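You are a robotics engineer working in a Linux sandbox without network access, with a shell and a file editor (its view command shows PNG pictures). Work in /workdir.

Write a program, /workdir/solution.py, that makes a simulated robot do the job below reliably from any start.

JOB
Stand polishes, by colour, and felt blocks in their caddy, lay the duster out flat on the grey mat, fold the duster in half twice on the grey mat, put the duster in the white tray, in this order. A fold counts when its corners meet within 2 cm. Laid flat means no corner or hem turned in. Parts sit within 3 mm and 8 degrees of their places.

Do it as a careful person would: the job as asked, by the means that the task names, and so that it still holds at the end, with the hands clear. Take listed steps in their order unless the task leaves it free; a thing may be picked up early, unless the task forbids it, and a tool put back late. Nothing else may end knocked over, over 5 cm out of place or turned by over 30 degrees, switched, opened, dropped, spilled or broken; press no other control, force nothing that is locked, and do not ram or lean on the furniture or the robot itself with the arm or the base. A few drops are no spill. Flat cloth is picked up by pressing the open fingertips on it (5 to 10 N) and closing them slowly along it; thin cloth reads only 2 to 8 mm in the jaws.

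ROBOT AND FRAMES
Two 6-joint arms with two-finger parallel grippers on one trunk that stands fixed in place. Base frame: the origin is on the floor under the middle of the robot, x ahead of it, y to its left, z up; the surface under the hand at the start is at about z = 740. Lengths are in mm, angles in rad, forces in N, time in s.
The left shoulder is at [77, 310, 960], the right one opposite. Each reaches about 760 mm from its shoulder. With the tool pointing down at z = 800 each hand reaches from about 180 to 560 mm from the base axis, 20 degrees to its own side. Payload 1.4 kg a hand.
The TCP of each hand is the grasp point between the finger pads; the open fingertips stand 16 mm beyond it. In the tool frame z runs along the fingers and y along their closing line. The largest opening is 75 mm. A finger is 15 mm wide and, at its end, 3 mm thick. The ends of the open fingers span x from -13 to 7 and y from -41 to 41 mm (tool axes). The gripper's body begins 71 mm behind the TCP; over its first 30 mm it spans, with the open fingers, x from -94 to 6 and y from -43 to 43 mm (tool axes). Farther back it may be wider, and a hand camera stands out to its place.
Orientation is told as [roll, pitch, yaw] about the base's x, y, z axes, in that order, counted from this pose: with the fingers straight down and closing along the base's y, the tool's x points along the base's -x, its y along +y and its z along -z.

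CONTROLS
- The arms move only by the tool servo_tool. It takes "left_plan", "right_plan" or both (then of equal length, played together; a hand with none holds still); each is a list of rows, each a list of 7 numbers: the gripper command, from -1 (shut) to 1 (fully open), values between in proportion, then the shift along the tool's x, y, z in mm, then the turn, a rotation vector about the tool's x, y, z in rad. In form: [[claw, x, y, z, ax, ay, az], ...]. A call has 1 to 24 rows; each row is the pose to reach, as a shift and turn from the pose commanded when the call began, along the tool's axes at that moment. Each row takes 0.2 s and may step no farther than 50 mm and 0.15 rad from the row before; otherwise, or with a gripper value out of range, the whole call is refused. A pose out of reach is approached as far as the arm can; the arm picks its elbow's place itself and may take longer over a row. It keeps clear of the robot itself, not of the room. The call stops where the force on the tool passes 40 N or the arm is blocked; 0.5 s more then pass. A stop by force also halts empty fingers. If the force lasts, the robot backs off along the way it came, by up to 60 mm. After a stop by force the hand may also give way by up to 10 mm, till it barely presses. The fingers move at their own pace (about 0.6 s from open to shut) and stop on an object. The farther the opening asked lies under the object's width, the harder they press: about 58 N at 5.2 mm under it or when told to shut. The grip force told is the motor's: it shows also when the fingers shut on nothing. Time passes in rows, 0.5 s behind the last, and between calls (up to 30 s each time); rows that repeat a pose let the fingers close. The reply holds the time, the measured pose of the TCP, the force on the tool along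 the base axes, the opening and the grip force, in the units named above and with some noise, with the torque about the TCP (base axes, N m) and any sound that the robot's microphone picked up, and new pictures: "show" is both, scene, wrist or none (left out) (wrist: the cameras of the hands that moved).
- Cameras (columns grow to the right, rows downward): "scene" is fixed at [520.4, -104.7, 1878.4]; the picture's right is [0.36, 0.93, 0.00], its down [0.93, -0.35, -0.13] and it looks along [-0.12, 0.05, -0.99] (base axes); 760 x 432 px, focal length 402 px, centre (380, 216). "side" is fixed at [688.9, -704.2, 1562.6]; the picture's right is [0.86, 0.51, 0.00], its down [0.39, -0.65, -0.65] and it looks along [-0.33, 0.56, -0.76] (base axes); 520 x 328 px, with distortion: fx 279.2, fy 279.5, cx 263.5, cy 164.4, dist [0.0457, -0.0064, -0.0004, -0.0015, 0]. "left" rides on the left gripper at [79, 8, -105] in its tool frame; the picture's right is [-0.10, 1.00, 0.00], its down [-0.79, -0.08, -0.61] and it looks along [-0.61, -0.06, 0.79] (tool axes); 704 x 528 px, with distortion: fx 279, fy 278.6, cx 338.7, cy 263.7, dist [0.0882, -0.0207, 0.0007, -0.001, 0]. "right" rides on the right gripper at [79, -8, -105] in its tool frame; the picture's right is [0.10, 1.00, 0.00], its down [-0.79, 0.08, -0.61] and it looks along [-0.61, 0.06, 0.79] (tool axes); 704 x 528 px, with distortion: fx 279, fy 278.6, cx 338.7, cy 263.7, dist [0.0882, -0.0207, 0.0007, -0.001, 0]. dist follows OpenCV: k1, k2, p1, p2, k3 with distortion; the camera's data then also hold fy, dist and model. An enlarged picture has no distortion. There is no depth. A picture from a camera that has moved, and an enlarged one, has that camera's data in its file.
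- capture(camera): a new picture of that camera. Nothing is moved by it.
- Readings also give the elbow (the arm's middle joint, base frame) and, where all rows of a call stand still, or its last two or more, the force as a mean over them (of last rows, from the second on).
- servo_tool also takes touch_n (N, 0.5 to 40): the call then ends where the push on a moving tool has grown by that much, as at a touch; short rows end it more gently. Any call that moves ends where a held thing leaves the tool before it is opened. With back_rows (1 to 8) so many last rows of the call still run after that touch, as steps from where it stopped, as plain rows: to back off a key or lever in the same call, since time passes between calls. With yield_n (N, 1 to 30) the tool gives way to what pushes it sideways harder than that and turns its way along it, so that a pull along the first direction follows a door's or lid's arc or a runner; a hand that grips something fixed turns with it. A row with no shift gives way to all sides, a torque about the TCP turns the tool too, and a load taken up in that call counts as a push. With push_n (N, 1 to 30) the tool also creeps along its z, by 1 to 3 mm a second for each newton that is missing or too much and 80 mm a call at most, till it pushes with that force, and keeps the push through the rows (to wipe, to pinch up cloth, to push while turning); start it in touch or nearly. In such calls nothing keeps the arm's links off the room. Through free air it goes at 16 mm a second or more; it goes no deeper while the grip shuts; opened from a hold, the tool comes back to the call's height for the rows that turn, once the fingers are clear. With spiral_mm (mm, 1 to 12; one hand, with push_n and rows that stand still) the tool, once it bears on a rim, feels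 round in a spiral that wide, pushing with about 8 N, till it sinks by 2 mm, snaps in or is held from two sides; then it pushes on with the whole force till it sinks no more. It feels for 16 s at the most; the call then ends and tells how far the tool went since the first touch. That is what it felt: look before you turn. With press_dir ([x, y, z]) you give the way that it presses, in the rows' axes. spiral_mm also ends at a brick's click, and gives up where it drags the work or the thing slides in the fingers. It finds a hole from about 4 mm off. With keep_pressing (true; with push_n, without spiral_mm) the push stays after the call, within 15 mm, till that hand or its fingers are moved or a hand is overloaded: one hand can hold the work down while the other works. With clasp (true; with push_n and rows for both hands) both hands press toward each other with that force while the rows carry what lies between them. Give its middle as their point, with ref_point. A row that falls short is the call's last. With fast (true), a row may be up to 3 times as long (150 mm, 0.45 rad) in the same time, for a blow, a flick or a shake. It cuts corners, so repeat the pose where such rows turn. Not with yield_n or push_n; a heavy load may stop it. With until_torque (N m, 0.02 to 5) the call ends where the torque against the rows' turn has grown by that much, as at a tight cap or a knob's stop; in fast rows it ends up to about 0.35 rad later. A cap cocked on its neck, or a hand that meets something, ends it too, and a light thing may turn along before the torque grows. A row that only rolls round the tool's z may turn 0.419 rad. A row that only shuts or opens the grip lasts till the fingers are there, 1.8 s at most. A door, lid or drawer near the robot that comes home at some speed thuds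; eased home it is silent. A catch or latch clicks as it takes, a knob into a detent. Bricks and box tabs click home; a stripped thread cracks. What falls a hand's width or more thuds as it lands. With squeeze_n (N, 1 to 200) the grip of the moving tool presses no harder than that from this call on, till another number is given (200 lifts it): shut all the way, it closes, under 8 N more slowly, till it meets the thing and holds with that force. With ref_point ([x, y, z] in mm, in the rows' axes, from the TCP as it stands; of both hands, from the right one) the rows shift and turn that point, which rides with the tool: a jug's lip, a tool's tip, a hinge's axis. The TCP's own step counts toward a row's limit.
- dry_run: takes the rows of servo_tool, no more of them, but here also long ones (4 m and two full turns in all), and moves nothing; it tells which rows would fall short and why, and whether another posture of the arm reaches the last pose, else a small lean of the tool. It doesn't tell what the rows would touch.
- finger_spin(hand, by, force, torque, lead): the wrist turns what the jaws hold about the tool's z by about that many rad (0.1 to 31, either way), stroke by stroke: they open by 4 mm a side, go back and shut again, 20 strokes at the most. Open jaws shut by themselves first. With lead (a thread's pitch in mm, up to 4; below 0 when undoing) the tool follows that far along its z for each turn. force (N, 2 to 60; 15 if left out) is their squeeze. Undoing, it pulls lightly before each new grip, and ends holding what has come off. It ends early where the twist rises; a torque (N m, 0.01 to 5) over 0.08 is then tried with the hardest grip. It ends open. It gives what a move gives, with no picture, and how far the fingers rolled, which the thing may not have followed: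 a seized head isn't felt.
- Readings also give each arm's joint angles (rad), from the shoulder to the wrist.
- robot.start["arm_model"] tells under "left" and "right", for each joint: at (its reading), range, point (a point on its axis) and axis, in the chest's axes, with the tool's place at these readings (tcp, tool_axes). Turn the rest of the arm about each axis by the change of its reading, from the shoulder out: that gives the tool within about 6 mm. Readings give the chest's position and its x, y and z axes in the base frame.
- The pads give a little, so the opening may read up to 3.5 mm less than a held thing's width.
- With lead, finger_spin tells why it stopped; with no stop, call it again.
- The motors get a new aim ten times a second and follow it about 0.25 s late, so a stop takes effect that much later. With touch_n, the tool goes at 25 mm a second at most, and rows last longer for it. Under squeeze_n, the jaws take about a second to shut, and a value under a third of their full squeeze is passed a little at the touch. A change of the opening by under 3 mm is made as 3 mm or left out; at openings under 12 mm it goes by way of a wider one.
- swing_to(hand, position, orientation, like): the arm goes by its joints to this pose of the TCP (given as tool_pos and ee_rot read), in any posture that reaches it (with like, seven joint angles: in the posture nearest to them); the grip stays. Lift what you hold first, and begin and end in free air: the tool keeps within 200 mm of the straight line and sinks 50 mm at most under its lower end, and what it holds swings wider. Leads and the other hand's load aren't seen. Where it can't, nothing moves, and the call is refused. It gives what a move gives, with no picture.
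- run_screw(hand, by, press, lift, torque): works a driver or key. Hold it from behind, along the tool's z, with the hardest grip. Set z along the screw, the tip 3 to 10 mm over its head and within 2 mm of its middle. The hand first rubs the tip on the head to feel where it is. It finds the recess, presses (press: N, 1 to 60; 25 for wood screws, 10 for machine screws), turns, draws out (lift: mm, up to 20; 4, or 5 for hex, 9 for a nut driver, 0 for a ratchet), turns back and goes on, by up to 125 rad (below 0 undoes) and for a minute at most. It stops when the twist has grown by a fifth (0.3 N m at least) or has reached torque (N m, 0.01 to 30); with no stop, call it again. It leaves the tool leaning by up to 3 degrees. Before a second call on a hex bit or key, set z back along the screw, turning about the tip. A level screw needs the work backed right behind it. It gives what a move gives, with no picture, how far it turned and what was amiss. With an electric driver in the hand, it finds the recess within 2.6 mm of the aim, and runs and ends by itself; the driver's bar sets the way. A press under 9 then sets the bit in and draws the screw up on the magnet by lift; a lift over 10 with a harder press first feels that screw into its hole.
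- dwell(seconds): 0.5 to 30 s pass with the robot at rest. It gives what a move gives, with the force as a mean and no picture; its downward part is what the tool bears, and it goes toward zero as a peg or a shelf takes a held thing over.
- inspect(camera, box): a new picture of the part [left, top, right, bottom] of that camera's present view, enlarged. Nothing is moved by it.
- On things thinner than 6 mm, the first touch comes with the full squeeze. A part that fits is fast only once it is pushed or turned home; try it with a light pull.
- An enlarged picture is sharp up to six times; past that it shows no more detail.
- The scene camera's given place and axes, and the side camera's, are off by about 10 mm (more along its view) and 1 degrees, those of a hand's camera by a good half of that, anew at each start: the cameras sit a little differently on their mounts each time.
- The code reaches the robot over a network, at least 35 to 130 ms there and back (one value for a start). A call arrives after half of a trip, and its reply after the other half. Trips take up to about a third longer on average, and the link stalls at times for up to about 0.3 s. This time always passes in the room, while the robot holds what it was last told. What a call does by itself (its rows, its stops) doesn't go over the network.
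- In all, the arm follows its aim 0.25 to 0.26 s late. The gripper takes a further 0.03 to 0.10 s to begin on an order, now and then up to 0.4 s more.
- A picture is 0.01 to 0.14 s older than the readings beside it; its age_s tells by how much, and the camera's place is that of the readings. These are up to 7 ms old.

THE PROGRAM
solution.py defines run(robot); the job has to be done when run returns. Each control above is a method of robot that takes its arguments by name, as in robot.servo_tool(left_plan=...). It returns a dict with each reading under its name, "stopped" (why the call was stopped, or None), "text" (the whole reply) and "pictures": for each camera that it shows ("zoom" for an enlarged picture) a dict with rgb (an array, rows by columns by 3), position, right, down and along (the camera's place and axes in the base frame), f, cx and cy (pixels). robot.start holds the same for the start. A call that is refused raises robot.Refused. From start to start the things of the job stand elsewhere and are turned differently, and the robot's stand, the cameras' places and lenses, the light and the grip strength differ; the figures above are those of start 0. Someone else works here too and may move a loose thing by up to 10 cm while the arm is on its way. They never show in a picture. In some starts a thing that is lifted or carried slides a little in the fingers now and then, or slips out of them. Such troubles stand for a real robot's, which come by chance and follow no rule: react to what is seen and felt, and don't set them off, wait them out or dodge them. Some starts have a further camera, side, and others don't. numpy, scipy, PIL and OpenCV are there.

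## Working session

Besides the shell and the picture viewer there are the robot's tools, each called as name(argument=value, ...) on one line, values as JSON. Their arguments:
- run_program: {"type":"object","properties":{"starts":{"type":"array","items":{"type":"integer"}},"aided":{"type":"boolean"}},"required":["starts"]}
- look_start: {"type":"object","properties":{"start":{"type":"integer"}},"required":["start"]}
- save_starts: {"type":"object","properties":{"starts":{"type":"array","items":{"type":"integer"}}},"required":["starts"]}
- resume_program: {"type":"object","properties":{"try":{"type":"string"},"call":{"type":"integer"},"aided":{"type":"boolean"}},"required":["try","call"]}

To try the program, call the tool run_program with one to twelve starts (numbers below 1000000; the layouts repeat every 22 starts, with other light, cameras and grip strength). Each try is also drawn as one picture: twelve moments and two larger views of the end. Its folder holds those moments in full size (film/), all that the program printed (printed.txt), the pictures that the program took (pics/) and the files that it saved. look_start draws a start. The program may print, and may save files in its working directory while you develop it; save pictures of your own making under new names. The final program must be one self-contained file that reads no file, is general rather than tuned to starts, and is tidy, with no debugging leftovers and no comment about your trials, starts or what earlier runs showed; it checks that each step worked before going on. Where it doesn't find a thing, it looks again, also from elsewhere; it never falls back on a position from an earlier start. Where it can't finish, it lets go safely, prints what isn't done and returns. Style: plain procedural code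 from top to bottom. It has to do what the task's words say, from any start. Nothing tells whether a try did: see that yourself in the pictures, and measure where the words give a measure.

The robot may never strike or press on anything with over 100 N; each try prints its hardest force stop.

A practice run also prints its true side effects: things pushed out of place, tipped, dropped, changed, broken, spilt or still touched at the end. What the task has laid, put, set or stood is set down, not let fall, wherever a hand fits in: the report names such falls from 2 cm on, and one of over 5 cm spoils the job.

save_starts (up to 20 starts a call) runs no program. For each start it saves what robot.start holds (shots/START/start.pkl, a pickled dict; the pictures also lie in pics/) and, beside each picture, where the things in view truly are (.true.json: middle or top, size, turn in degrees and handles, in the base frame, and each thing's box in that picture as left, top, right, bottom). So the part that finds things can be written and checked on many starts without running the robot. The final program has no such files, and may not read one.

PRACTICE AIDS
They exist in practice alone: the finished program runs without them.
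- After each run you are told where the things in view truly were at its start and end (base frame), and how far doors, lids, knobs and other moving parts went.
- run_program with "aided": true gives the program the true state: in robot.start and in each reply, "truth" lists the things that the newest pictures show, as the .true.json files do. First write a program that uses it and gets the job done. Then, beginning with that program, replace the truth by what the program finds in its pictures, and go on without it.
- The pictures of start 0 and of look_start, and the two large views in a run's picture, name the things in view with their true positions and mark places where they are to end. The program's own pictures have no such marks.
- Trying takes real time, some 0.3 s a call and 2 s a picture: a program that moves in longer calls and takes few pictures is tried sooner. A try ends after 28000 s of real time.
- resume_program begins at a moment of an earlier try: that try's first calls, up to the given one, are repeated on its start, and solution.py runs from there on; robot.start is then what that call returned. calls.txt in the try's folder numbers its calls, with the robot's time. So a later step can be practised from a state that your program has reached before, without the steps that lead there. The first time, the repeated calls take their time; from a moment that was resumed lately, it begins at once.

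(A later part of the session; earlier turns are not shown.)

```bash
cd /workdir/dev; wc -l src/*.py; cat src/80_folding.py
```

```text
    41 src/00_head.py
    81 src/10_geometry.py
   129 src/20_arm.py
   118 src/30_motion.py
    67 src/33_clearance.py
    22 src/35_touch.py
   146 src/40_camera.py
   153 src/50_calibration.py
   178 src/58_parts_models.py
   170 src/60_parts_survey.py
   153 src/62_parts_planning.py
   193 src/64_parts_handling.py
   126 src/70_duster_vision.py
   125 src/75_duster_handling.py
   137 src/77_laying_out.py
   200 src/80_folding.py
   136 src/85_tray.py
    40 src/90_run.py
  2215 total


# ---------------------------------------------------------------- folding

FOLD_OPENING = 46.0


def spans(view, tool):
    """How far the duster reaches to the left and to the right of fingers that stand on its edge."""
    frame = flat_pose(apply(tool, tip_point(1)), 0, yaw_of(tool))
    plan = from_above(view, yellowness(log_colours(view)), apply(frame, plan_grid((4, -185), (24, 186), CLOTH_Z, 1.0)))[0]
    bare = plan < np.percentile(plan, [4, 65]) @ [0.7, 0.3]
    return np.array([75 + np.median(bare[:, 185 + 75 * way::way].argmax(1)) for way in (1, -1)])


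def took_evenly(cloth, hand, tool, slack):
    """Whether a hand holds a ridge that it drew in from both sides; a low hand camera cannot tell."""
    if not has_cloth(hand):
        return False
    if apply(tool @ ARMS[hand]["mount"], [0, 0, 0])[2] < MAT_Z + 65:
        return True
    taken = spans(cloth["view"], tool) - spans(hand_view(hand), where(hand))
    log_taken(cloth, {hand: taken})
    return 5 - slack < taken.min() and taken.max() < 26 + slack


def lay_over(cloth, paths, opening, forces, slack):
    """Pinch the middles of two edges and carry them along their paths; undo the pinch if it is poor."""
    tools = {hand: path[0] for hand, path in paths.items()}
    if not come_over(cloth, tools, opening):
        return False
    take_ridge(tools, opening, forces)
    if not all([took_evenly(cloth, hand, tool, slack) for hand, tool in tools.items()]):
        spread_ridge(tools, 68)
        withdraw(*tools)
        return False
    move({hand: path[1:] for hand, path in paths.items()}, 16)
    log_down()
    return True


def fold_once(cloth, attempt):
    """Pinch both ends of the middle line, let the halves hang together and lay them down.

    The half whose hem bulges goes beneath, so that it shows along the open side and
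    can be pinched there for the second fold. Gives the side that is open (1 near,
    -1 far), or None if a hand got no good hold.
    """
    sides = cloth["sides"]
    way = 1 if bulges(sides[1]).mean() > bulges(sides[3]).mean() else -1
    across = unit(cloth["corners"][2:].mean(0) - cloth["corners"][:2].mean(0))
    trailing = way * left_of(across)
    shift = STATE["mat"][:2, 3] + [TUNE["e1"] if way > 0 else -125, 0] - cloth["middle"]
    descent = [(230, 163), (215, 143), (175, 128), (115, 98), (60, 53), (25, 23), (0, 10)]
    for stretch in (1.0, 0.9, 0.8):
        paths = {}
        for hand, side in (("right", sides[0]), ("left", sides[2])):
            inward = -SIDE[hand] * across
            start = middle_of(side)[0] + (9 + 3 * (attempt % 3)) * inward + TUNE["o1"] * (hand == "right") * left_of(across)
            down = [at(start + shift + trailing * stretch * left, MAT_Z + high) for left, high in descent]
            up = [at(start, 800), at(start, 860), (at(start, 905) + down[0]) / 2]
            paths[hand] = [nearest_workable(hand, at(start, CLOTH_Z), heading(inward), 0.35, FOLD_OPENING),
                           *(nearest_workable(hand, spot, heading(inward), 0.35, 30, trailing, lean)
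                             for spot, lean in zip(up + down, [0.1] * 3 + [TUNE["l1"]] * 7))]
        if whole(paths):
            forces = dict.fromkeys(HANDS, PINCH_FORCE + 2 * (attempt % 2))
            if not lay_over(cloth, paths, TUNE["op1"], forces, attempt):
                return None
            let_go(*HANDS)
            return way
    raise Unfinished("the duster lies out of reach")


def turn_strip(cloth, way):
    """Slide the once-folded duster round by a quarter turn, its open side to the right."""
    middle = STATE["mat"][:2, 3]
    along = unit(cloth["corners"][2:].mean(0) - cloth["corners"][:2].mean(0))
    turn = (way + 1) * np.pi / 2 - heading(along)
    shift = np.array([middle[0] - 15, np.clip(-10, middle[1] - 95, middle[1] + 95)]) - cloth["middle"]
    choices = []
    for hand in HANDS:
        lever = SIDE[hand] * (120 * along - way * 50 * left_of(along))
        spots = [cloth["middle"] + shift * [min(1, 2.5 * part), part ** 3] + rot(UP * turn * part)[:2, :2] @ lever
                 for part in np.linspace(0, 1, 9)]
        paths = [(swing, sliding_path(hand, spots, swing)) for swing in (0, 0.4, -0.4, 0.8, -0.8, 1.2)]
        choices.append([(swing, path) for swing, path in paths if whole({hand: path})])

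    def merit(pair):
        apart = min(gap_between_arms({hand: path[k] for hand, (_, path) in zip(HANDS, pair)}, 0) for k in (6, 8))
        return min(apart, 70) - 12 * sum(abs(swing) for swing, _ in pair)

    if not all(choices):
        raise Unfinished("the folded duster lies out of reach")
    stroke({hand: path for hand, (_, path) in zip(HANDS, max(itertools.product(*choices), key=merit))})


def smooth_strip(cloth):
    """Stroke both ends of the once-folded duster outward."""
    ahead = unit(cloth["sides"][0][-1] - cloth["sides"][0][0])
    paths = {}
    for hand, side in (("right", cloth["sides"][1]), ("left", cloth["sides"][3])):
        start = middle_of(side)[0] + SIDE[hand] * (55 * ahead + 25 * left_of(ahead))
        tries = (sliding_path(hand, np.linspace(start, start - SIDE[hand] * 28 * ahead, 3), swing) for swing in (0.4, 0.8, 0, 1.2))
        paths[hand] = next((path for path in tries if whole({hand: path})), None)
    if whole(paths):
        stroke(paths)


def corner_step(outline, ahead):
    """The layer's corner that stands out on the open side, and how far the foremost corner lies ahead and left of it."""
    axes = np.c_[ahead, left_of(ahead)]
    straggler = outline[(outline @ axes @ [0.25, -1]).argmax()]
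    steps = (outline[np.linalg.norm(outline - straggler, axis=1) < 65] - straggler) @ axes
    return straggler, steps[(steps @ [1, -0.45]).argmax()]


def even_corners(ahead):
    """An outer layer bellies at the crease and falls short. Pin its corner and draw the held crease back."""
    for attempt in range(3):
        straggler, step = corner_step(see_duster()["outline"], ahead)
        log_step(step, straggler)
        spot = at(straggler - 9 * ahead + 4 * left_of(ahead), CLOTH_Z)
        pins = (nearest_workable("left", spot, heading(ahead) - turn, 0.6) for turn in (1.57, 1.3, 1.0, 0.7))
        pin = next((pin for pin in pins if pin is not None), None)
        if np.linalg.norm(step) < 12 or step.min() < 4 or pin is None or attempt == 2:
            return
        if attempt == 0:
            set_jaws({"left": 30}, 4)
            aside = shifted(where("left"), UP * 45)
            move({"left": [aside]}, 15)
            set_jaws({"left": 0})
        aside = shifted(aside, at(ahead * 70 * (attempt == 0), 0))
        move({"left": [aside, shifted(pin, UP * 45)]}, 25)
        press_down({"left": pin}, {"left": 6})
        back = shifted(read_pose("right"), at(-ahead * min(8 + step.mean(), 36), 0))
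        follow({"right": [shifted(ARMS["right"]["command"], back[:3, 3] - read_pose("right")[:3, 3])]}, 6)
        settle({"right": back}, 2, 2)
        log_pull(back)
        move({"left": [shifted(pin, UP * 45), aside]}, 20)


def fold_again(cloth, attempt):
    """Pinch the strip at the middle of its open side and of its crease, let it hang and lay it toward the robot.

    The way down is shallow, so that the hanging ends trail and are drawn out straight.
    """
    sides, middle = cloth["sides"], STATE["mat"][:2, 3]
    ahead = unit(sides[0][-1] - sides[0][0])
    shift = np.array([max(middle[0] - 130, 320) - cloth["middle"][0], max(0, middle[1] - 65 - cloth["middle"][1])])
    descent = [(300, 168), (300, 150), (150, 120), (80, 95), (35, 60), (10, 30), (0, 11)]
    for stretch in (1.0, 0.9, 0.8):
        paths = {}
        for hand, side, depth, along, tilt, last_lean in (("left", sides[2], TUNE["ci"], TUNE["ol"], 0.7, TUNE["ll"]),
                                                          ("right", sides[0], TUNE["oi"], TUNE["or"], 0.3, TUNE["lr"])):
            inward = -SIDE[hand] * left_of(ahead)
            start = middle_of(side)[0] + (depth + 2 * attempt) * inward + along * ahead
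            down = [at(start + shift + ahead * stretch * left, MAT_Z + high) for left, high in descent]
            up = [at(start, 795), at(start + 20 * ahead, 850)]
            paths[hand] = [nearest_workable(hand, at(start, CLOTH_Z + (hand == "left")), heading(inward), tilt, FOLD_OPENING),
                           *(nearest_workable(hand, spot, heading(inward), tilt, 0, ahead, lean)
                             for spot, lean in zip(up + down, [0, 0.1, 0.2] + [last_lean] * 6))]
        if whole(paths):
            if not lay_over(cloth, paths, FOLD_OPENING, {"left": TUNE["fl"], "right": TUNE["fr"]}, 4 + 3 * attempt):
                return False
            even_corners(ahead)
            let_go(*HANDS)
            return True
    raise Unfinished("the folded duster lies out of reach")


def is_folded(cloth, length, breadth):
    """Whether the outline is a well filled rectangle of about this size."""
    size = np.sort(cv2.minAreaRect(cloth["outline"].astype(np.float32))[1])[::-1]
    return np.abs(size - [length, breadth]).max() < 28 and cloth["area"] > 0.8 * size.prod()


def make_first_fold():
    """Lay the duster out and fold it in half; a poor pinch is undone, and the duster smoothed again."""
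    for attempt in range(8):
        cloth = lay_out()
        way = fold_once(cloth, attempt)
        if way:
            cloth = see_duster()
            if not is_folded(cloth, DUSTER_SIZE, DUSTER_SIZE / 2):
                raise Unfinished("the first fold is askew")
            return turn_strip(cloth, way)
    raise Unfinished("the hands get no even hold of the duster")


def make_second_fold():
    for attempt in range(4):
        if fold_again(see_duster(), attempt):
            if not is_folded(see_duster(), DUSTER_SIZE / 2, DUSTER_SIZE / 2):
                raise Unfinished("the second fold is askew")
            return
        smooth_strip(see_duster())
    raise Unfinished("the hands get no even hold of the folded duster")


TUNE = {"e1": 50, "l1": 0.7, "gap": 115, "ci": 6, "oi": 11, "ol": -1, "or": 0, "ll": 0.3, "lr": 0.6, "op1": 42, "o1": 1.5, "fl": 9, "fr": 7, "d": 38, "gf": 6, "H": 88}
```

```bash
cd /workdir/dev; cat src/85_tray.py; cat src/90_run.py; cat full.py; cat lg2.sh
```

```text
# ---------------------------------------------------------------- into the tray

TRAY_HALF = 105.0
TRAY_RIM_Z = 765.0
STACK_Z = 747.0
SLIDE_OPENING = 26.0
TURN_OPENING = 60.0
SLIDE_FORCE = 8.0


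def find_tray(view):
    """The middle and turn of the white tray in a scene view; or None."""
    middle, step = STATE["mat"][:2, 3], 2.0
    points = plan_grid(middle + [-200, -640], middle + [360, -60], TRAY_RIM_Z - 4, step)
    plan, seen = from_above(view, log_colours(view), points)
    pale = plan.min(-1)
    for lift in (0.55, 0.4, 0.7):
        mask = (seen & (pale > np.median(pale[seen]) + lift)).astype(np.uint8)
        for contour in cv2.findContours(mask, cv2.RETR_EXTERNAL, cv2.CHAIN_APPROX_NONE)[0]:
            place, size, turn = cv2.minAreaRect(points[contour[:, 0, 1], contour[:, 0, 0], :2].astype(np.float32))
            if np.abs(np.array(size) - 2 * TRAY_HALF).max() < 14:
                return {"middle": np.array(place), "yaw": wrapped(np.radians(turn), np.pi / 2)}
    return None


def see_tray():
    middle = STATE["mat"][:2, 3]
    for _ in range(3):
        tray = find_tray(scene_view(middle + [-200, -640], middle + [360, -60], TRAY_RIM_Z))
        if tray:
            return tray
    raise Unfinished("the tray is not to be seen")


def in_tray(points, tray, margin=0):
    return np.abs((points - tray["middle"]) @ rot(UP * tray["yaw"])[:2, :2]).max() < TRAY_HALF - margin


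def last_crease(cloth, inward):
    """The side of the folded duster whose inward normal is nearest to a direction."""
    return max(cloth["sides"], key=lambda side: middle_of(side)[1] @ inward)


def turning_path(hand, middle, shift, turn, swing, opening):
    """Poses for open fingertips that shift and turn the folded duster under them."""
    lever = 15 * unit(ARMS[hand]["points"][0, :2] - middle - shift)
    yaw = bearing_to(hand, middle + shift) + swing
    return [nearest_workable(hand, at(middle + shift * part + rot(UP * turn * (part - 1))[:2, :2] @ lever, STACK_Z),
                             yaw + turn * (part - 1), 0.35, opening) for part in np.linspace(0, 1, 7)]


def bring_to_rim(tray, inward):
    """Slide the folded duster to the tray's left rim, its last crease leading.

    `inward` points from that crease into the duster. Each turn is kept so small
    that the crease is known again afterwards, however little the duster followed.
    """
    way = direction(tray["yaw"] + np.pi / 2)
    for _ in range(9):
        cloth = see_duster()
        inward = middle_of(last_crease(cloth, inward))[1]
        turn = wrapped(heading(way) - heading(inward), 2 * np.pi)
        shift = tray["middle"] + way * (TRAY_HALF + TUNE["gap"]) - cloth["middle"]
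        log_slide(turn, shift)
        if abs(turn) < 0.14 and abs(shift @ left_of(way)) < 9 and -22 < shift @ way < 16:
            return cloth
        on_the_spot = abs(turn) > 0.5
        turn = np.clip(turn, -1.05, 1.05)
        wishes = [(0, turn), (-0.1, turn), (0, turn / 2)] if on_the_spot else [(1, turn), (0.6, turn), (0.5, 0)]
        opening = TURN_OPENING if on_the_spot else SLIDE_OPENING
        for (share, angle), hand, swing in itertools.product(wishes, HANDS[::-1], (0, 0.3, -0.3, 0.6)):
            path = turning_path(hand, cloth["middle"], share * shift, angle, swing + angle / 2 * on_the_spot, opening)
            if whole({hand: path}):
                stroke({hand: path}, opening, SLIDE_FORCE)
                inward = direction(heading(inward) + 0.6 * angle)
                break
    raise Unfinished("the folded duster could not be slid to the tray")


def clamp_pose(spot, inward, opening, lean):
    """The right hand's pose that closes along a direction, with the tip of its farther finger at a spot."""
    tool = leaned(tool_pose([0, 0, 0], heading(inward) - np.pi / 2, 0.68), np.zeros(3), inward, lean)
    return shifted(tool, spot - apply(tool, [7, opening / 2, TIP_REACH]))


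def clamp_crease(cloth, way):
    """Hold the folded duster down with one finger while the other sweeps its last crease up against it."""
    edge, inward = middle_of(last_crease(cloth, way))
    openings = np.r_[np.arange(TUNE["d"] + 14, 0, -4.0), 0, 0]
    tools = [clamp_pose(at(edge + TUNE["d"] * inward, MAT_Z + 4), inward, opening, min(0.4, np.arcsin(4 / opening)))
             for opening in np.maximum(openings, 6)]
    if not workable("right", [tools[0], tools[-1]], openings[0]):
        raise Unfinished("the folded duster lies out of reach")
    if not come_over(cloth, {"right": tools[0]}, openings[0]):
        return None
    press_down({"right": tools[0]}, {"right": TUNE["gf"]})
    play({"right": [pressing("right", tool, TUNE["gf"]) for tool in tools]}, {"right": openings})
    move({"right": [shifted(tools[-1], UP * 15)]}, 9)
    log_clamp()
    if has_cloth("right"):
        return tools[-1]
    let_go("right")
    return None


def lift_into_tray(cloth, tray):
    """Carry the folded duster by its last crease over the rim, its open end trailing, and lay it in the tray."""
    way = direction(tray["yaw"] + np.pi / 2)
    grasp = clamp_crease(cloth, way)
    if grasp is None:
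        return
    start, top = (grasp[:2, 3] - tray["middle"]) @ way, TUNE["H"]
    marks = [(start + 5, 50, 0.4), (start + 10, top, 0.4), (70, top, 0.4), (25, top - 15, 0.4),
             (-20, 50, 0.4), (-40, 28, 0.4), (-40, 10, 0.2)]
    spots = [at(tray["middle"] + way * far, MAT_Z + high) for far, high, _ in marks]
    move({"right": [clamp_pose(spot, way, 6, mark[2]) for spot, mark in zip(spots, marks)]}, 9)
    log_clamp()
    openings = np.linspace(0, 38, 8)[1:]
    play({"right": [reading_for("right", clamp_pose(spots[-1], way, opening, 0.2)) for opening in openings]}, {"right": openings})
    withdraw("right")


def put_in_tray():
    inward = direction(0)
    for _ in range(4):
        tray = see_tray()
        lift_into_tray(bring_to_rim(tray, inward), tray)
        inward = direction(tray["yaw"] + np.pi / 2)
        cloth = see_duster()
        if in_tray(cloth["middle"], tray):
            if not (in_tray(cloth["outline"], see_tray()) and is_folded(cloth, DUSTER_SIZE / 2, DUSTER_SIZE / 2)):
                raise Unfinished("the duster does not lie neatly in the tray")
            return
    raise Unfinished("the hand gets no hold of the folded duster")


# ---------------------------------------------------------------- the job

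def calibrate():
    for hand in HANDS:
        set_up_arm(hand)
    park(*HANDS)
    calibrate_scene_camera()
    for hand in HANDS:
        calibrate_arm(hand)


def let_go_safely():
    """Lower whatever a hand still holds till it touches, open the fingers and fold the arms back."""
    for hand in HANDS:
        if 1 < width(hand) < 70 and ARMS[hand]["opening"] < width(hand):
            tool = where(hand)
            move({hand: [shifted(tool, UP * (MAT_Z + TIP_REACH + 8 - tool[2, 3]))]}, 8, touch_n=10)
            set_jaws({hand: min(width(hand) + 20, FULL_OPENING)}, 4)
            withdraw(hand)
    park(*HANDS)


def run(robot):
    STATE.clear()
    STATE.update(robot=robot, reply=robot.start)
    steps = [("find the mat", calibrate),
             ("stand the polishes and felt blocks in the caddy", stock_caddy),
             ("lay the duster out and fold it in half", make_first_fold),
             ("fold it in half again", make_second_fold),
             ("put it in the tray", put_in_tray)]
    for done, (_, step) in enumerate(steps):
        try:
            step()
        except (Unfinished, robot.Refused) as trouble:
            print(f"Stopped: {trouble}. Not done: {'; '.join(name for name, _ in steps[done:])}.")
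            let_go_safely()
            return
    print("Done: the caddy is stocked and the duster lies in the tray, folded twice.")
from e16 import *
def nop(*a,**k): pass
core.log=nop;core.log_fit=nop;core.log_aim=nop;core.log_stroke=nop
def wrap(name,before=None,after=None):
    f=getattr(core,name)
    def g(*a,**k):
        if before: before(*a,**k)
        r=f(*a,**k)
        if after: after(r,*a,**k)
        return r
    setattr(core,name,g)
def trayA(): w=direction(true_tray()[1]+np.pi/2);return np.array([w,left_of(w)]).T
def b_again(d,n):
    keep('turned',d);c0=corners()[IX][:,:2];ax=unit(d['sides'][0][-1]-d['sides'][0][0]);A=REC['A']=np.c_[ax,left_of(ax)];log('TB0',I(np.array([c0[1]-c0[0],c0[3]-c0[2]])@A))
def a_again(r,d,n):
    if r: d=see_duster();log('F2',rel3(REC['A'],corners()));keep('fold2',d)
def a_lay(d): log('LAY',''.join(s[0] for s in REC['nlay']),'%.3f'%REC['layA']);keep('laid',d)
def a_rim(d,*a): log('RIM',rel3(trayA(),corners()));keep('staged',d);REC['t0']=true_tray()[0]
def a_tray(r,*a):
    d=see_duster();t=true_tray()[0];A=trayA();o=(d['outline']-t)@A;log('TR',rel3(A,corners()),'box',I([o.min(0),o.max(0)]),'tray',I(t-REC['t0']));keep('tray',d)
def log_slide(turn,shift): REC['sl']=REC.get('sl','')+' %.1f'%turn
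def log_clamp():
    if 'sl' in REC: log('SL',REC.pop('sl'),'CL',rel3(trayA()),width('right'))
    else: log('IN',rel3(trayA()))
core.log_slide=log_slide;core.log_clamp=log_clamp
wrap('fold_again',b_again,a_again);wrap('lay_out',None,a_lay);wrap('bring_to_rim',None,a_rim);wrap('lift_into_tray',None,a_tray)
wrap('calibrate',None,lambda r:save('cal'));wrap('stock_caddy',None,lambda r:(save('stocked'),log('PARTS %.0f'%STATE['robot'].t)))
wrap('move_part',lambda plan,c,f:REC.__setitem__('pm',REC.get('pm',0)+1))
def go(robot,limit=1300):
    LIMIT[0]=limit;core.run(Spy(robot));log('moves',REC.get('pm'))
for d in $(ls -d /workdir/runs/$1_* | sort -t t -k3 -n); do echo "== ${d##*start}: $(grep -E "$2" $d/dev.txt | grep -v saved | sed 's/^\[[0-9]* [0-9]*\] //' | cut -c1-${3:-110} | tr '\n' '|')"; done
```

```bash
cd /workdir/dev; cat src/00_head.py src/20_arm.py src/30_motion.py src/35_touch.py src/75_duster_handling.py
```

```text
"""Stand the polishes and felt blocks in their caddy, lay the duster out on the
mat, fold it twice and put it in the tray.

All places are kept in a frame tied to the grey mat. The scene camera and both
arms are first calibrated against the mat's edges and grid; every later step is
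aimed from fresh pictures and checked in pictures afterwards.
"""
import itertools
import re

import cv2
import numpy as np
from scipy.ndimage import gaussian_filter, map_coordinates, minimum_filter1d
from scipy.optimize import least_squares
from scipy.signal import fftconvolve
from scipy.spatial.transform import Rotation

HANDS = ("left", "right")
SIDE = {"left": 1, "right": -1}
BENCH_Z = 740.0
MAT_Z = 742.0
MAT_HALF = 190.0
GRID_PITCH = 40.0
FULL_OPENING = 75.0
TIP_REACH = 16.0
UP = np.array([0.0, 0.0, 1.0])
SMALL_STEP = np.array([12.0, 12.0, 12.0, 0.05, 0.05, 0.05])

STATE = {}
ARMS = {}


class Unfinished(Exception):
    """A step of the job could not be done."""


# Outlines of the hand in its tool frame, with a margin; a finger's y counts from its pad.
FINGER_HULL = [(x, y, z) for z, xs, ys in ((19, (-8, 8), (-3, 6)), (-72, (-42, 12), (-3, 32))) for x in xs for y in ys]
PALM_HULL = list(itertools.product((-60, 10), (-62, 62), (-66, -100)))


# ---------------------------------------------------------------- arm model

JOINTS = [0, 1, 3, 4, 5, 6]
# Where the last two joints cross, in the tool frame.
WRIST = np.array([-44.0, 0.0, -166.0])
# Expected size of each error of an arm: joint zeros, sag under the arm's own
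# weight, place and lean of its foot, and place and turn of the tool on it.
ERROR_SCALE = np.r_[[0.04] * 6, 0.001, 0.004, 0.006, [20.0] * 3, [0.012] * 3, [3.0] * 3, [0.012] * 3]


def set_up_arm(hand):
    start = STATE["reply"]
    model = start["arm_model"][hand]
    chest = pose(squared_up(np.array(start["chest axes"]).T), start["chest position"])
    arm = ARMS[hand] = {
        "zero": np.array(model["at"])[JOINTS],
        "range": np.array(model["range"])[JOINTS],
        "points": apply(chest, np.array(model["point"])[JOINTS]),
        "axes": np.array([chest[:3, :3] @ unit(model["axis"][j]) for j in JOINTS]),
        "tool": chest @ pose(squared_up(np.array(model["tool_axes"]).T), model["tcp"]),
        "errors": np.zeros(len(ERROR_SCALE)),
        "sightings": [],
        "opening": FULL_OPENING,
    }
    arm["command"] = read_pose(hand)
    arm["told_mount"] = inverse(arm["command"]) @ camera_pose(start["pictures"][hand])
    arm["mount"] = arm["told_mount"]


def chain(hand, q):
    """Tool pose, joint points and joint axes of the ideal arm."""
    arm = ARMS[hand]
    turn, shift = np.eye(3), np.zeros(3)
    points, axes = np.empty((6, 3)), np.empty((6, 3))
    for j, angle in enumerate(q - arm["zero"]):
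        points[j], axes[j] = turn @ arm["points"][j] + shift, turn @ arm["axes"][j]
        turn = turn @ rot(arm["axes"][j] * angle)
        shift = points[j] - turn @ arm["points"][j]
    return pose(turn, shift) @ arm["tool"], points, axes


def weight_torques(hand, q):
    """Rough torques (N m) of the arm's own weight on its three pitch joints."""
    tool, points, axes = chain(hand, q)
    middles = np.array([points[1:3].mean(0), points[2:4].mean(0), apply(tool, [-45, 0, -135])])
    moments = [np.cross(middles[j - 1:] - points[j], -UP * 0.00981) @ axes[j] for j in (1, 2, 3)]
    return np.array([m @ np.array([1.4, 1.0, 1.5])[j:] for j, m in enumerate(moments)])


def true_pose(hand, q, errors=None, torques=None):
    """Where the tool really is when the joints read q."""
    e = ARMS[hand]["errors"] if errors is None else errors
    torques = weight_torques(hand, q) if torques is None else torques
    tool = chain(hand, q + e[:6] + np.r_[0, e[6:9] * torques, 0, 0])[0]
    foot = pose(place=ARMS[hand]["points"][0])
    return nudged(foot, e[9:15]) @ inverse(foot) @ tool @ pose(rot(e[18:21]), e[15:18])


def ideal_joints(hand, goal, q):
    """Joint angles of the ideal arm for a pose, and whether they reach it."""
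    low, high = ARMS[hand]["range"].T
    last = np.inf
    for _ in range(30):
        tool, points, axes = chain(hand, q)
        miss = gap(tool, goal) * [1, 1, 1, 200, 200, 200]
        size = np.linalg.norm(miss)
        if size < 0.05 or abs(last - size) < 0.002 * size:
            break
        last = size
        jacobian = np.vstack([np.cross(axes, tool[:3, 3] - points).T, 200 * axes.T])
        step = np.linalg.solve(jacobian.T @ jacobian + 16 * np.eye(6), jacobian.T @ miss)
        q = np.clip(q + step * min(1, 0.5 / np.abs(step).max()), low, high)
    return q, size < 0.3


def first_guess(hand, goal):
    arm = ARMS[hand]
    bearing = heading(apply(goal, WRIST) - arm["points"][0])
    home = heading(arm["points"][3] - arm["points"][0])
    swivel = arm["zero"][0] + (bearing - home) * arm["axes"][0, 2]
    twist = np.clip(wrapped(yaw_of(goal) - bearing) * arm["axes"][5, 2], -1.9, 1.9)
    return np.array([swivel, 0.7, 1.6, 0.7, np.pi / 2, twist])


def joints_for(hand, goal, q=None):
    """Joint readings that truly put the tool at goal, and whether it is in reach."""
    q, reached = ideal_joints(hand, goal, first_guess(hand, goal) if q is None else q)
    for _ in range(3):
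        aim = chain(hand, q)[0] @ inverse(true_pose(hand, q)) @ goal
        q, reached = ideal_joints(hand, aim, q)
    return q, reached


def joint_margin(hand, q):
    """Distance (rad) to the nearest joint stop or to the stretched elbow."""
    low, high = ARMS[hand]["range"].T
    return min((q - low).min(), (high - q).min(), q[2] - 0.42)


def in_reach(hand, tool, margin=0.04):
    wrist = apply(tool, WRIST) - ARMS[hand]["points"][0]
    radial = at(unit(wrist[:2]), 0)
    last_link = unit(radial * (tool[:3, 2] @ radial) + UP * tool[2, 2])
    if np.linalg.norm(wrist - 74 * last_link - 20 * radial - 41 * UP) > 540:
        return False
    q, reached = joints_for(hand, tool)
    return reached and joint_margin(hand, q) > margin


def read_joints(hand):
    reply = STATE["reply"]
    q = np.array(reply[hand + "_joint angles"])[JOINTS]
    tool = chain(hand, q)[0]
    place = 0.3 * tool[:3, 3] + 0.7 * np.array(reply[hand + "_tool_pos"])
    return ideal_joints(hand, pose(tool[:3, :3], place), q)[0]


def read_pose(hand):
    return chain(hand, read_joints(hand))[0]


def where(hand):
    return true_pose(hand, read_joints(hand))


def width(hand):
    return STATE["reply"][hand + "_gripper_width"]


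# ---------------------------------------------------------------- motion

def play(aims, openings=None, **options):
    """Send rows of reading-frame poses, 24 to a call; tell why they stopped, if so.

    A stop only because a held thing shifted or left is passed over: what the
    fingers hold is judged from their opening and from pictures.
    """
    count, first = len(next(iter(aims.values()))), 0
    while first < count:
        if not within_a_row(aims, first):
            follow({hand: [frames[first]] for hand, frames in aims.items()}, 20)
            if not within_a_row(aims, first):
                return "the arm does not get there"
        plans, last = {}, min(first + 24, count) - 1
        for hand, frames in aims.items():
            arm = ARMS[hand]
            jaws = openings[hand] if openings else [arm["opening"]] * count
            steps = [inverse(arm["command"]) @ frame for frame in frames[first:last + 1]]
            plans[hand + "_plan"] = [
                [float(np.clip(2 * jaw / FULL_OPENING - 1, -1, 1)), *step[:3, 3].round(3).tolist(),
                 *rot_vector(step[:3, :3]).round(5).tolist()] for jaw, step in zip(jaws[first:], steps)]
        reply = STATE["reply"] = STATE["robot"].servo_tool(**plans, **options)
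        stop = reply["stopped"]
        row = re.search(r"row (\d+)", stop or "")
        last = min(last, first + int(row.group(1)) - 1) if row else last
        for hand, frames in aims.items():
            fell_short = re.search(hand + r" hand out of reach.*row %d\b" % (last - first + 1), reply["text"])
            lag = np.linalg.norm(gap(read_pose(hand), frames[last]) * [1, 1, 1, 120, 120, 120])
            astray = lag > 60 and frames[last][2, 3] > BENCH_Z
            ARMS[hand]["command"] = read_pose(hand) if stop or fell_short or astray else frames[last]
            if openings:
                ARMS[hand]["opening"] = openings[hand][last]
        if stop and "left the tool" not in stop:
            return stop
        first = last + 1
    return None


def within_a_row(aims, row):
    return all(rows_between(ARMS[hand]["command"], frames[row], 47) <= 1 for hand, frames in aims.items())


def rows_between(start, end, speed):
    step = gap(start, end)
    return max(np.linalg.norm(step[:3]) / speed, np.linalg.norm(step[3:]) / (0.045 + speed * 0.002))


def follow(paths, speed=30.0, **options):
    """Run through reading-frame poses at about speed mm a row, easing in and out."""
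    paths = {hand: [ARMS[hand]["command"], *frames] for hand, frames in paths.items()}
    legs = np.max([[rows_between(a, b, speed) for a, b in zip(frames, frames[1:])]
                   for frames in paths.values()], axis=0) + 1e-6
    marks = np.r_[0, np.cumsum(legs)]
    rows = int(np.ceil(marks[-1] + 1.4))
    pace = np.minimum(1, np.minimum(np.arange(rows) + 1, rows - np.arange(rows)) / 2.5)
    places = np.interp(np.cumsum(pace) / pace.sum() * marks[-1], marks, np.arange(len(marks)))
    spots = [(min(int(p), len(legs) - 1), p - min(int(p), len(legs) - 1)) for p in places]
    return play({hand: [blend(frames[i], frames[i + 1], share) for i, share in spots]
                 for hand, frames in paths.items()}, **options)


def reading_for(hand, goal):
    """The pose to command so that the tool truly comes to goal."""
    q = joints_for(hand, goal)[0]
    return chain(hand, q)[0] @ inverse(true_pose(hand, q)) @ goal


def move(paths, speed=30.0, **options):
    """Move one hand or both in straight lines through true poses."""
    return follow({hand: [reading_for(hand, goal) for goal in goals]
                   for hand, goals in paths.items()}, speed, **options)


def travel(goals, speed=40.0):
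    """Move through free air by the joints, never lower than the lower end."""
    paths = {}
    for hand, goal in goals.items():
        start, end = read_joints(hand), joints_for(hand, goal)[0]
        frames = [chain(hand, start + (end - start) * share)[0] for share in np.linspace(0, 1, 9)]
        floor = min(frames[0][2, 3], frames[-1][2, 3])
        paths[hand] = [shifted(frame, UP * max(0, floor - frame[2, 3])) for frame in frames[1:]]
    return follow(paths, speed)


def settle(aims, within=0.8, tries=5):
    """Work against the joints' friction until the readings meet the aims."""
    for _ in range(tries):
        misses = {hand: gap(read_pose(hand), aim) for hand, aim in aims.items()}
        misses = {hand: miss for hand, miss in misses.items()
                  if np.linalg.norm(miss * [1, 1, 0.6, 60, 60, 60]) > within}
        if not misses or play({hand: [nudged(ARMS[hand]["command"], np.clip(miss, -SMALL_STEP, SMALL_STEP))]
                               for hand, miss in misses.items()}):
            return


def set_jaws(openings, rows=1, **options):
    """Bring the fingers to these openings over so many rows, the tools at rest."""
    ramps = {hand: [*np.linspace(ARMS[hand]["opening"], opening, rows + 1)[1:], opening]
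             for hand, opening in openings.items()}
    return play({hand: [ARMS[hand]["command"]] * (rows + 1) for hand in openings}, ramps, **options)


def park(*hands):
    """Fold arms back beside the robot's plate, out of the scene camera's way."""
    rises = {hand: where(hand) for hand in hands if where(hand)[2, 3] < 925}
    if rises:
        travel({hand: raised(hand, tool, 935) for hand, tool in rises.items()})
    travel({hand: true_pose(hand, np.array([-SIDE[hand] * 1.2, -0.3, 2.0, 1.3, np.pi / 2, 0])) for hand in hands})


def raised(hand, tool, height):
    """The pose straight above, drawn toward or away from the shoulder as far as reach demands."""
    inward = at(unit(ARMS[hand]["points"][0, :2] - tool[:2, 3]), 0)
    goals = [shifted(tool, UP * (height - tool[2, 3]) + inward * back) for back in sorted(range(195, -91, -15), key=abs)]
    return next((goal for goal in goals if in_reach(hand, goal, 0.03)), goals[0])


JOINT_STIFFNESS = np.array([75.0, 75.0, 80.0, 10.0, 10.0, 10.0])


def tip_point(tilt):
    """The lowest point of the fingertips, in the tool frame."""
    return np.array([7 * np.clip(tilt / 0.1, -1, 1), 0, TIP_REACH])


def tip_pose(place, yaw, tilt):
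    """The tool pose that puts the lowest point of the fingertips at a place."""
    tool = tool_pose([0, 0, 0], yaw, tilt)
    return shifted(tool, place - apply(tool, tip_point(tilt)))


def pressing(hand, goal, force, rub=(0, 0)):
    """The pose to command so that the soft arm at goal presses down with a force, and sideways by a share of it."""
    q = joints_for(hand, goal)[0]
    tool, points, axes = chain(hand, q)
    torques = np.cross(axes, apply(tool, [0, 0, TIP_REACH]) - points) @ (at(rub, -1) * force / 1000)
    return chain(hand, q + torques / JOINT_STIFFNESS)[0]




# ---------------------------------------------------------------- handling cloth

TILTS = np.arange(0.4, 0.73, 0.04)
PINCH_FORCE = 5.5
STROKE_FORCE = 4.0
CLOTH_FRICTION = 0.65


def leaned(tool, about, toward, angle):
    """The tool swung about a place, so that its fingers point more toward a level direction."""
    pivot = pose(place=about)
    return nudged(pivot, np.r_[0, 0, 0, np.cross(-UP, at(toward, 0)) * angle]) @ inverse(pivot) @ tool


def nearest_workable(hand, spot, yaw, tilt, opening=0, toward=(1, 0), lean=None):
    """The workable pose with the fingertips at a spot whose tilt and lean are nearest to the wish; or None."""
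    leans = [0.0] if lean is None else np.arange(-0.6, 1.45, 0.1)
    changes = np.arange(-0.2, 0.41, 0.05 if lean is None else 0.1)
    for angle, change in sorted(itertools.product(leans, changes), key=lambda o: abs(o[0] - (lean or 0)) + 2 * abs(o[1])):
        tool = leaned(tip_pose(spot, yaw, tilt + change), spot, toward, angle)
        if workable(hand, [tool], opening):
            return tool
    return None


def whole(paths):
    """Whether every hand has a pose for every step."""
    return all(path is not None and all(tool is not None for tool in path) for path in paths.values())


def hover(tools, opening):
    """Bring hands over their places from their own sides, the fingers set."""
    set_jaws({hand: opening for hand in tools})
    apart = 25 * (len(tools) - 1)
    for height, aside in ((900, 2 * apart), (815, 0.6 * apart)):
        travel({hand: raised(hand, shifted(tool, [0, SIDE[hand] * aside, 0]), height) for hand, tool in tools.items()})


def press_down(tools, forces):
    """Set fingertips down on cloth from just above, and press."""
    move({hand: [shifted(tool, UP * 12)] for hand, tool in tools.items()}, 20)
    settle({hand: reading_for(hand, shifted(tool, UP * 12)) for hand, tool in tools.items()}, 1.5, 2)
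    follow({hand: [reading_for(hand, tool), pressing(hand, tool, forces[hand])] for hand, tool in tools.items()}, 8)


def has_cloth(hand):
    return width(hand) > 1.0


def take_ridge(tools, opening, forces):
    """Press, shut the fingers slowly while the push eases, and lift the ridge between them a little."""
    press_down(tools, forces)
    shares = np.r_[np.linspace(0, 1, int(opening / 4.5) + 1)[1:], 1, 1]
    play({hand: [pressing(hand, tool, forces[hand] * (1 - 0.35 * share)) for share in shares] for hand, tool in tools.items()},
         {hand: opening * (1 - shares) for hand in tools})
    move({hand: [shifted(tool, UP * 15)] for hand, tool in tools.items()}, 10)


def spread_ridge(tools, opening):
    """Undo a pinch: press lightly, open the fingers along the cloth and lift them off."""
    follow({hand: [pressing(hand, tool, PINCH_FORCE)] for hand, tool in tools.items()}, 8)
    set_jaws({hand: opening for hand in tools}, int(opening / 7))
    move({hand: [shifted(tool, UP * 22)] for hand, tool in tools.items()}, 12)


def come_over(cloth, tools, opening):
    """Bring the hands over the duster; withdraw them again if it has moved meanwhile."""
    hover(tools, opening)
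    if has_moved(cloth):
        withdraw(*tools)
        return False
    return True


def pinch(cloth, tools, opening):
    """Pinch the duster up with each hand, trying again where one gets none; else all withdraw."""
    if not come_over(cloth, tools, opening):
        return False
    empty = tools
    for deeper, force in ((0, PINCH_FORCE), (5, PINCH_FORCE + 3), (9, PINCH_FORCE)):
        empty = {hand: shifted(tools[hand], at(direction(yaw_of(tools[hand])) * deeper, 0)) for hand in empty}
        take_ridge(empty, opening, dict.fromkeys(empty, force))
        log_pinch(empty)
        empty = [hand for hand in tools if not has_cloth(hand)]
        if not empty:
            return True
        spread_ridge({hand: tools[hand] for hand in empty}, opening)
    spread_ridge(tools, opening)
    withdraw(*tools)
    return False


def let_go(*hands, opening=30):
    """Open the fingers where they are, draw them up out of the cloth and take the arms away."""
    set_jaws({hand: opening for hand in hands}, int(opening / 7))
    withdraw(*hands)


def withdraw(*hands):
    tools = {hand: where(hand) for hand in hands}
    apart = 50 * (len(hands) - 1)
    move({hand: [shifted(tool, UP * 35), raised(hand, shifted(tool, [0, SIDE[hand] * apart, 0]), tool[2, 3] + 100)]
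          for hand, tool in tools.items()}, 15)
    park(*hands)


def sliding_path(hand, spots, swing, opening=0):
    """Poses that draw the fingertips through some spots, pointing away from the shoulder but for a swing."""
    return [nearest_workable(hand, at(spot, CLOTH_Z), bearing_to(hand, spot) - SIDE[hand] * swing, 0.5, opening)
            for spot in spots]


def stroke(paths, opening=0, force=STROKE_FORCE):
    """Slide cloth along under the pressed fingertips."""
    firsts = {hand: path[0] for hand, path in paths.items()}
    hover(firsts, opening)
    press_down(firsts, dict.fromkeys(paths, force))
    tips = {hand: np.array([apply(tool, [0, 0, TIP_REACH])[:2] for tool in path]) for hand, path in paths.items()}
    follow({hand: [pressing(hand, tool, force, CLOTH_FRICTION * step / max(np.linalg.norm(step), 4))
                   for tool, step in zip(path, np.gradient(tips[hand], axis=0))] for hand, path in paths.items()}, 10)
    log_stroke(paths)
    move({hand: [path[-1]] for hand, path in paths.items()}, 8)
    withdraw(*paths)
```

```bash
cd /workdir/dev; ls /workdir/runs | grep ^125; cat /workdir/runs/125_start228/dev.txt | cut -c1-150 | head -30; cat /workdir/runs/125_start228/printed.txt | head; echo; cat /workdir/runs/125_start231/dev.txt | cut -c1-150 | head -50; ls /workdir/runs/125_start228
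```

```text
125_start220
125_start221
125_start222
125_start223
125_start224
125_start225
125_start226
125_start227
125_start228
125_start229
125_start230
125_start231
[61 104] saved cal
[290 565] moves 16
Stopped: not all of the polishes and felt blocks stand in the caddy. Not done: stand the polishes and felt blocks in the caddy; lay the duster out and fold it in half; fold it in half again; put it in the tray.

[60 104] saved cal
[196 326] saved stocked
[196 326] PARTS 326
[231 388] call 231 servo_tool stopped:  ["left hand out of reach, approached as far as the arm can: row 1 (row 1: the arm can't take that pose from th
[271 460] call 271 servo_tool stopped:  ['left hand out of reach, approached as far as the arm can: row 1 (row 1: the arm is stretched; short by 0.0 m
[351 611] LAY lldpppp 0.971
[351 611] saved laid
[364 634] TK l [18, 11] [127, -131] 2.4
[414 723] LAY ppp 0.952
[414 723] saved laid
[427 746] TK l [19, 7] [126, -133] 2.4
[448 788] LAY p 0.972
[448 788] saved laid
[461 809] TK l [19, 9] [126, -133] 2.7
[483 850] LAY p 0.969
[483 850] saved laid
[495 872] TK l [19, 12] [128, -131] 2.7
[516 912] LAY p 0.967
[516 912] saved laid
[528 934] TK l [21, 10] [126, -131] 2.0
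[549 975] LAY p 0.966
[549 975] saved laid
[560 996] TK l [20, 6] [125, -133] 2.0
[610 1088] LAY ppp 0.954
[610 1088] saved laid
[622 1110] TK l [20, 14] [126, -128] 2.0
[684 1223] LAY pppp 0.957
[684 1223] saved laid
[695 1244] TK l [19, 7] [124, -132] 2.4
[702 1262] moves 5
cal.pkl
calls.txt
dev.txt
film
film.png
pics
printed.txt
solution.py
```

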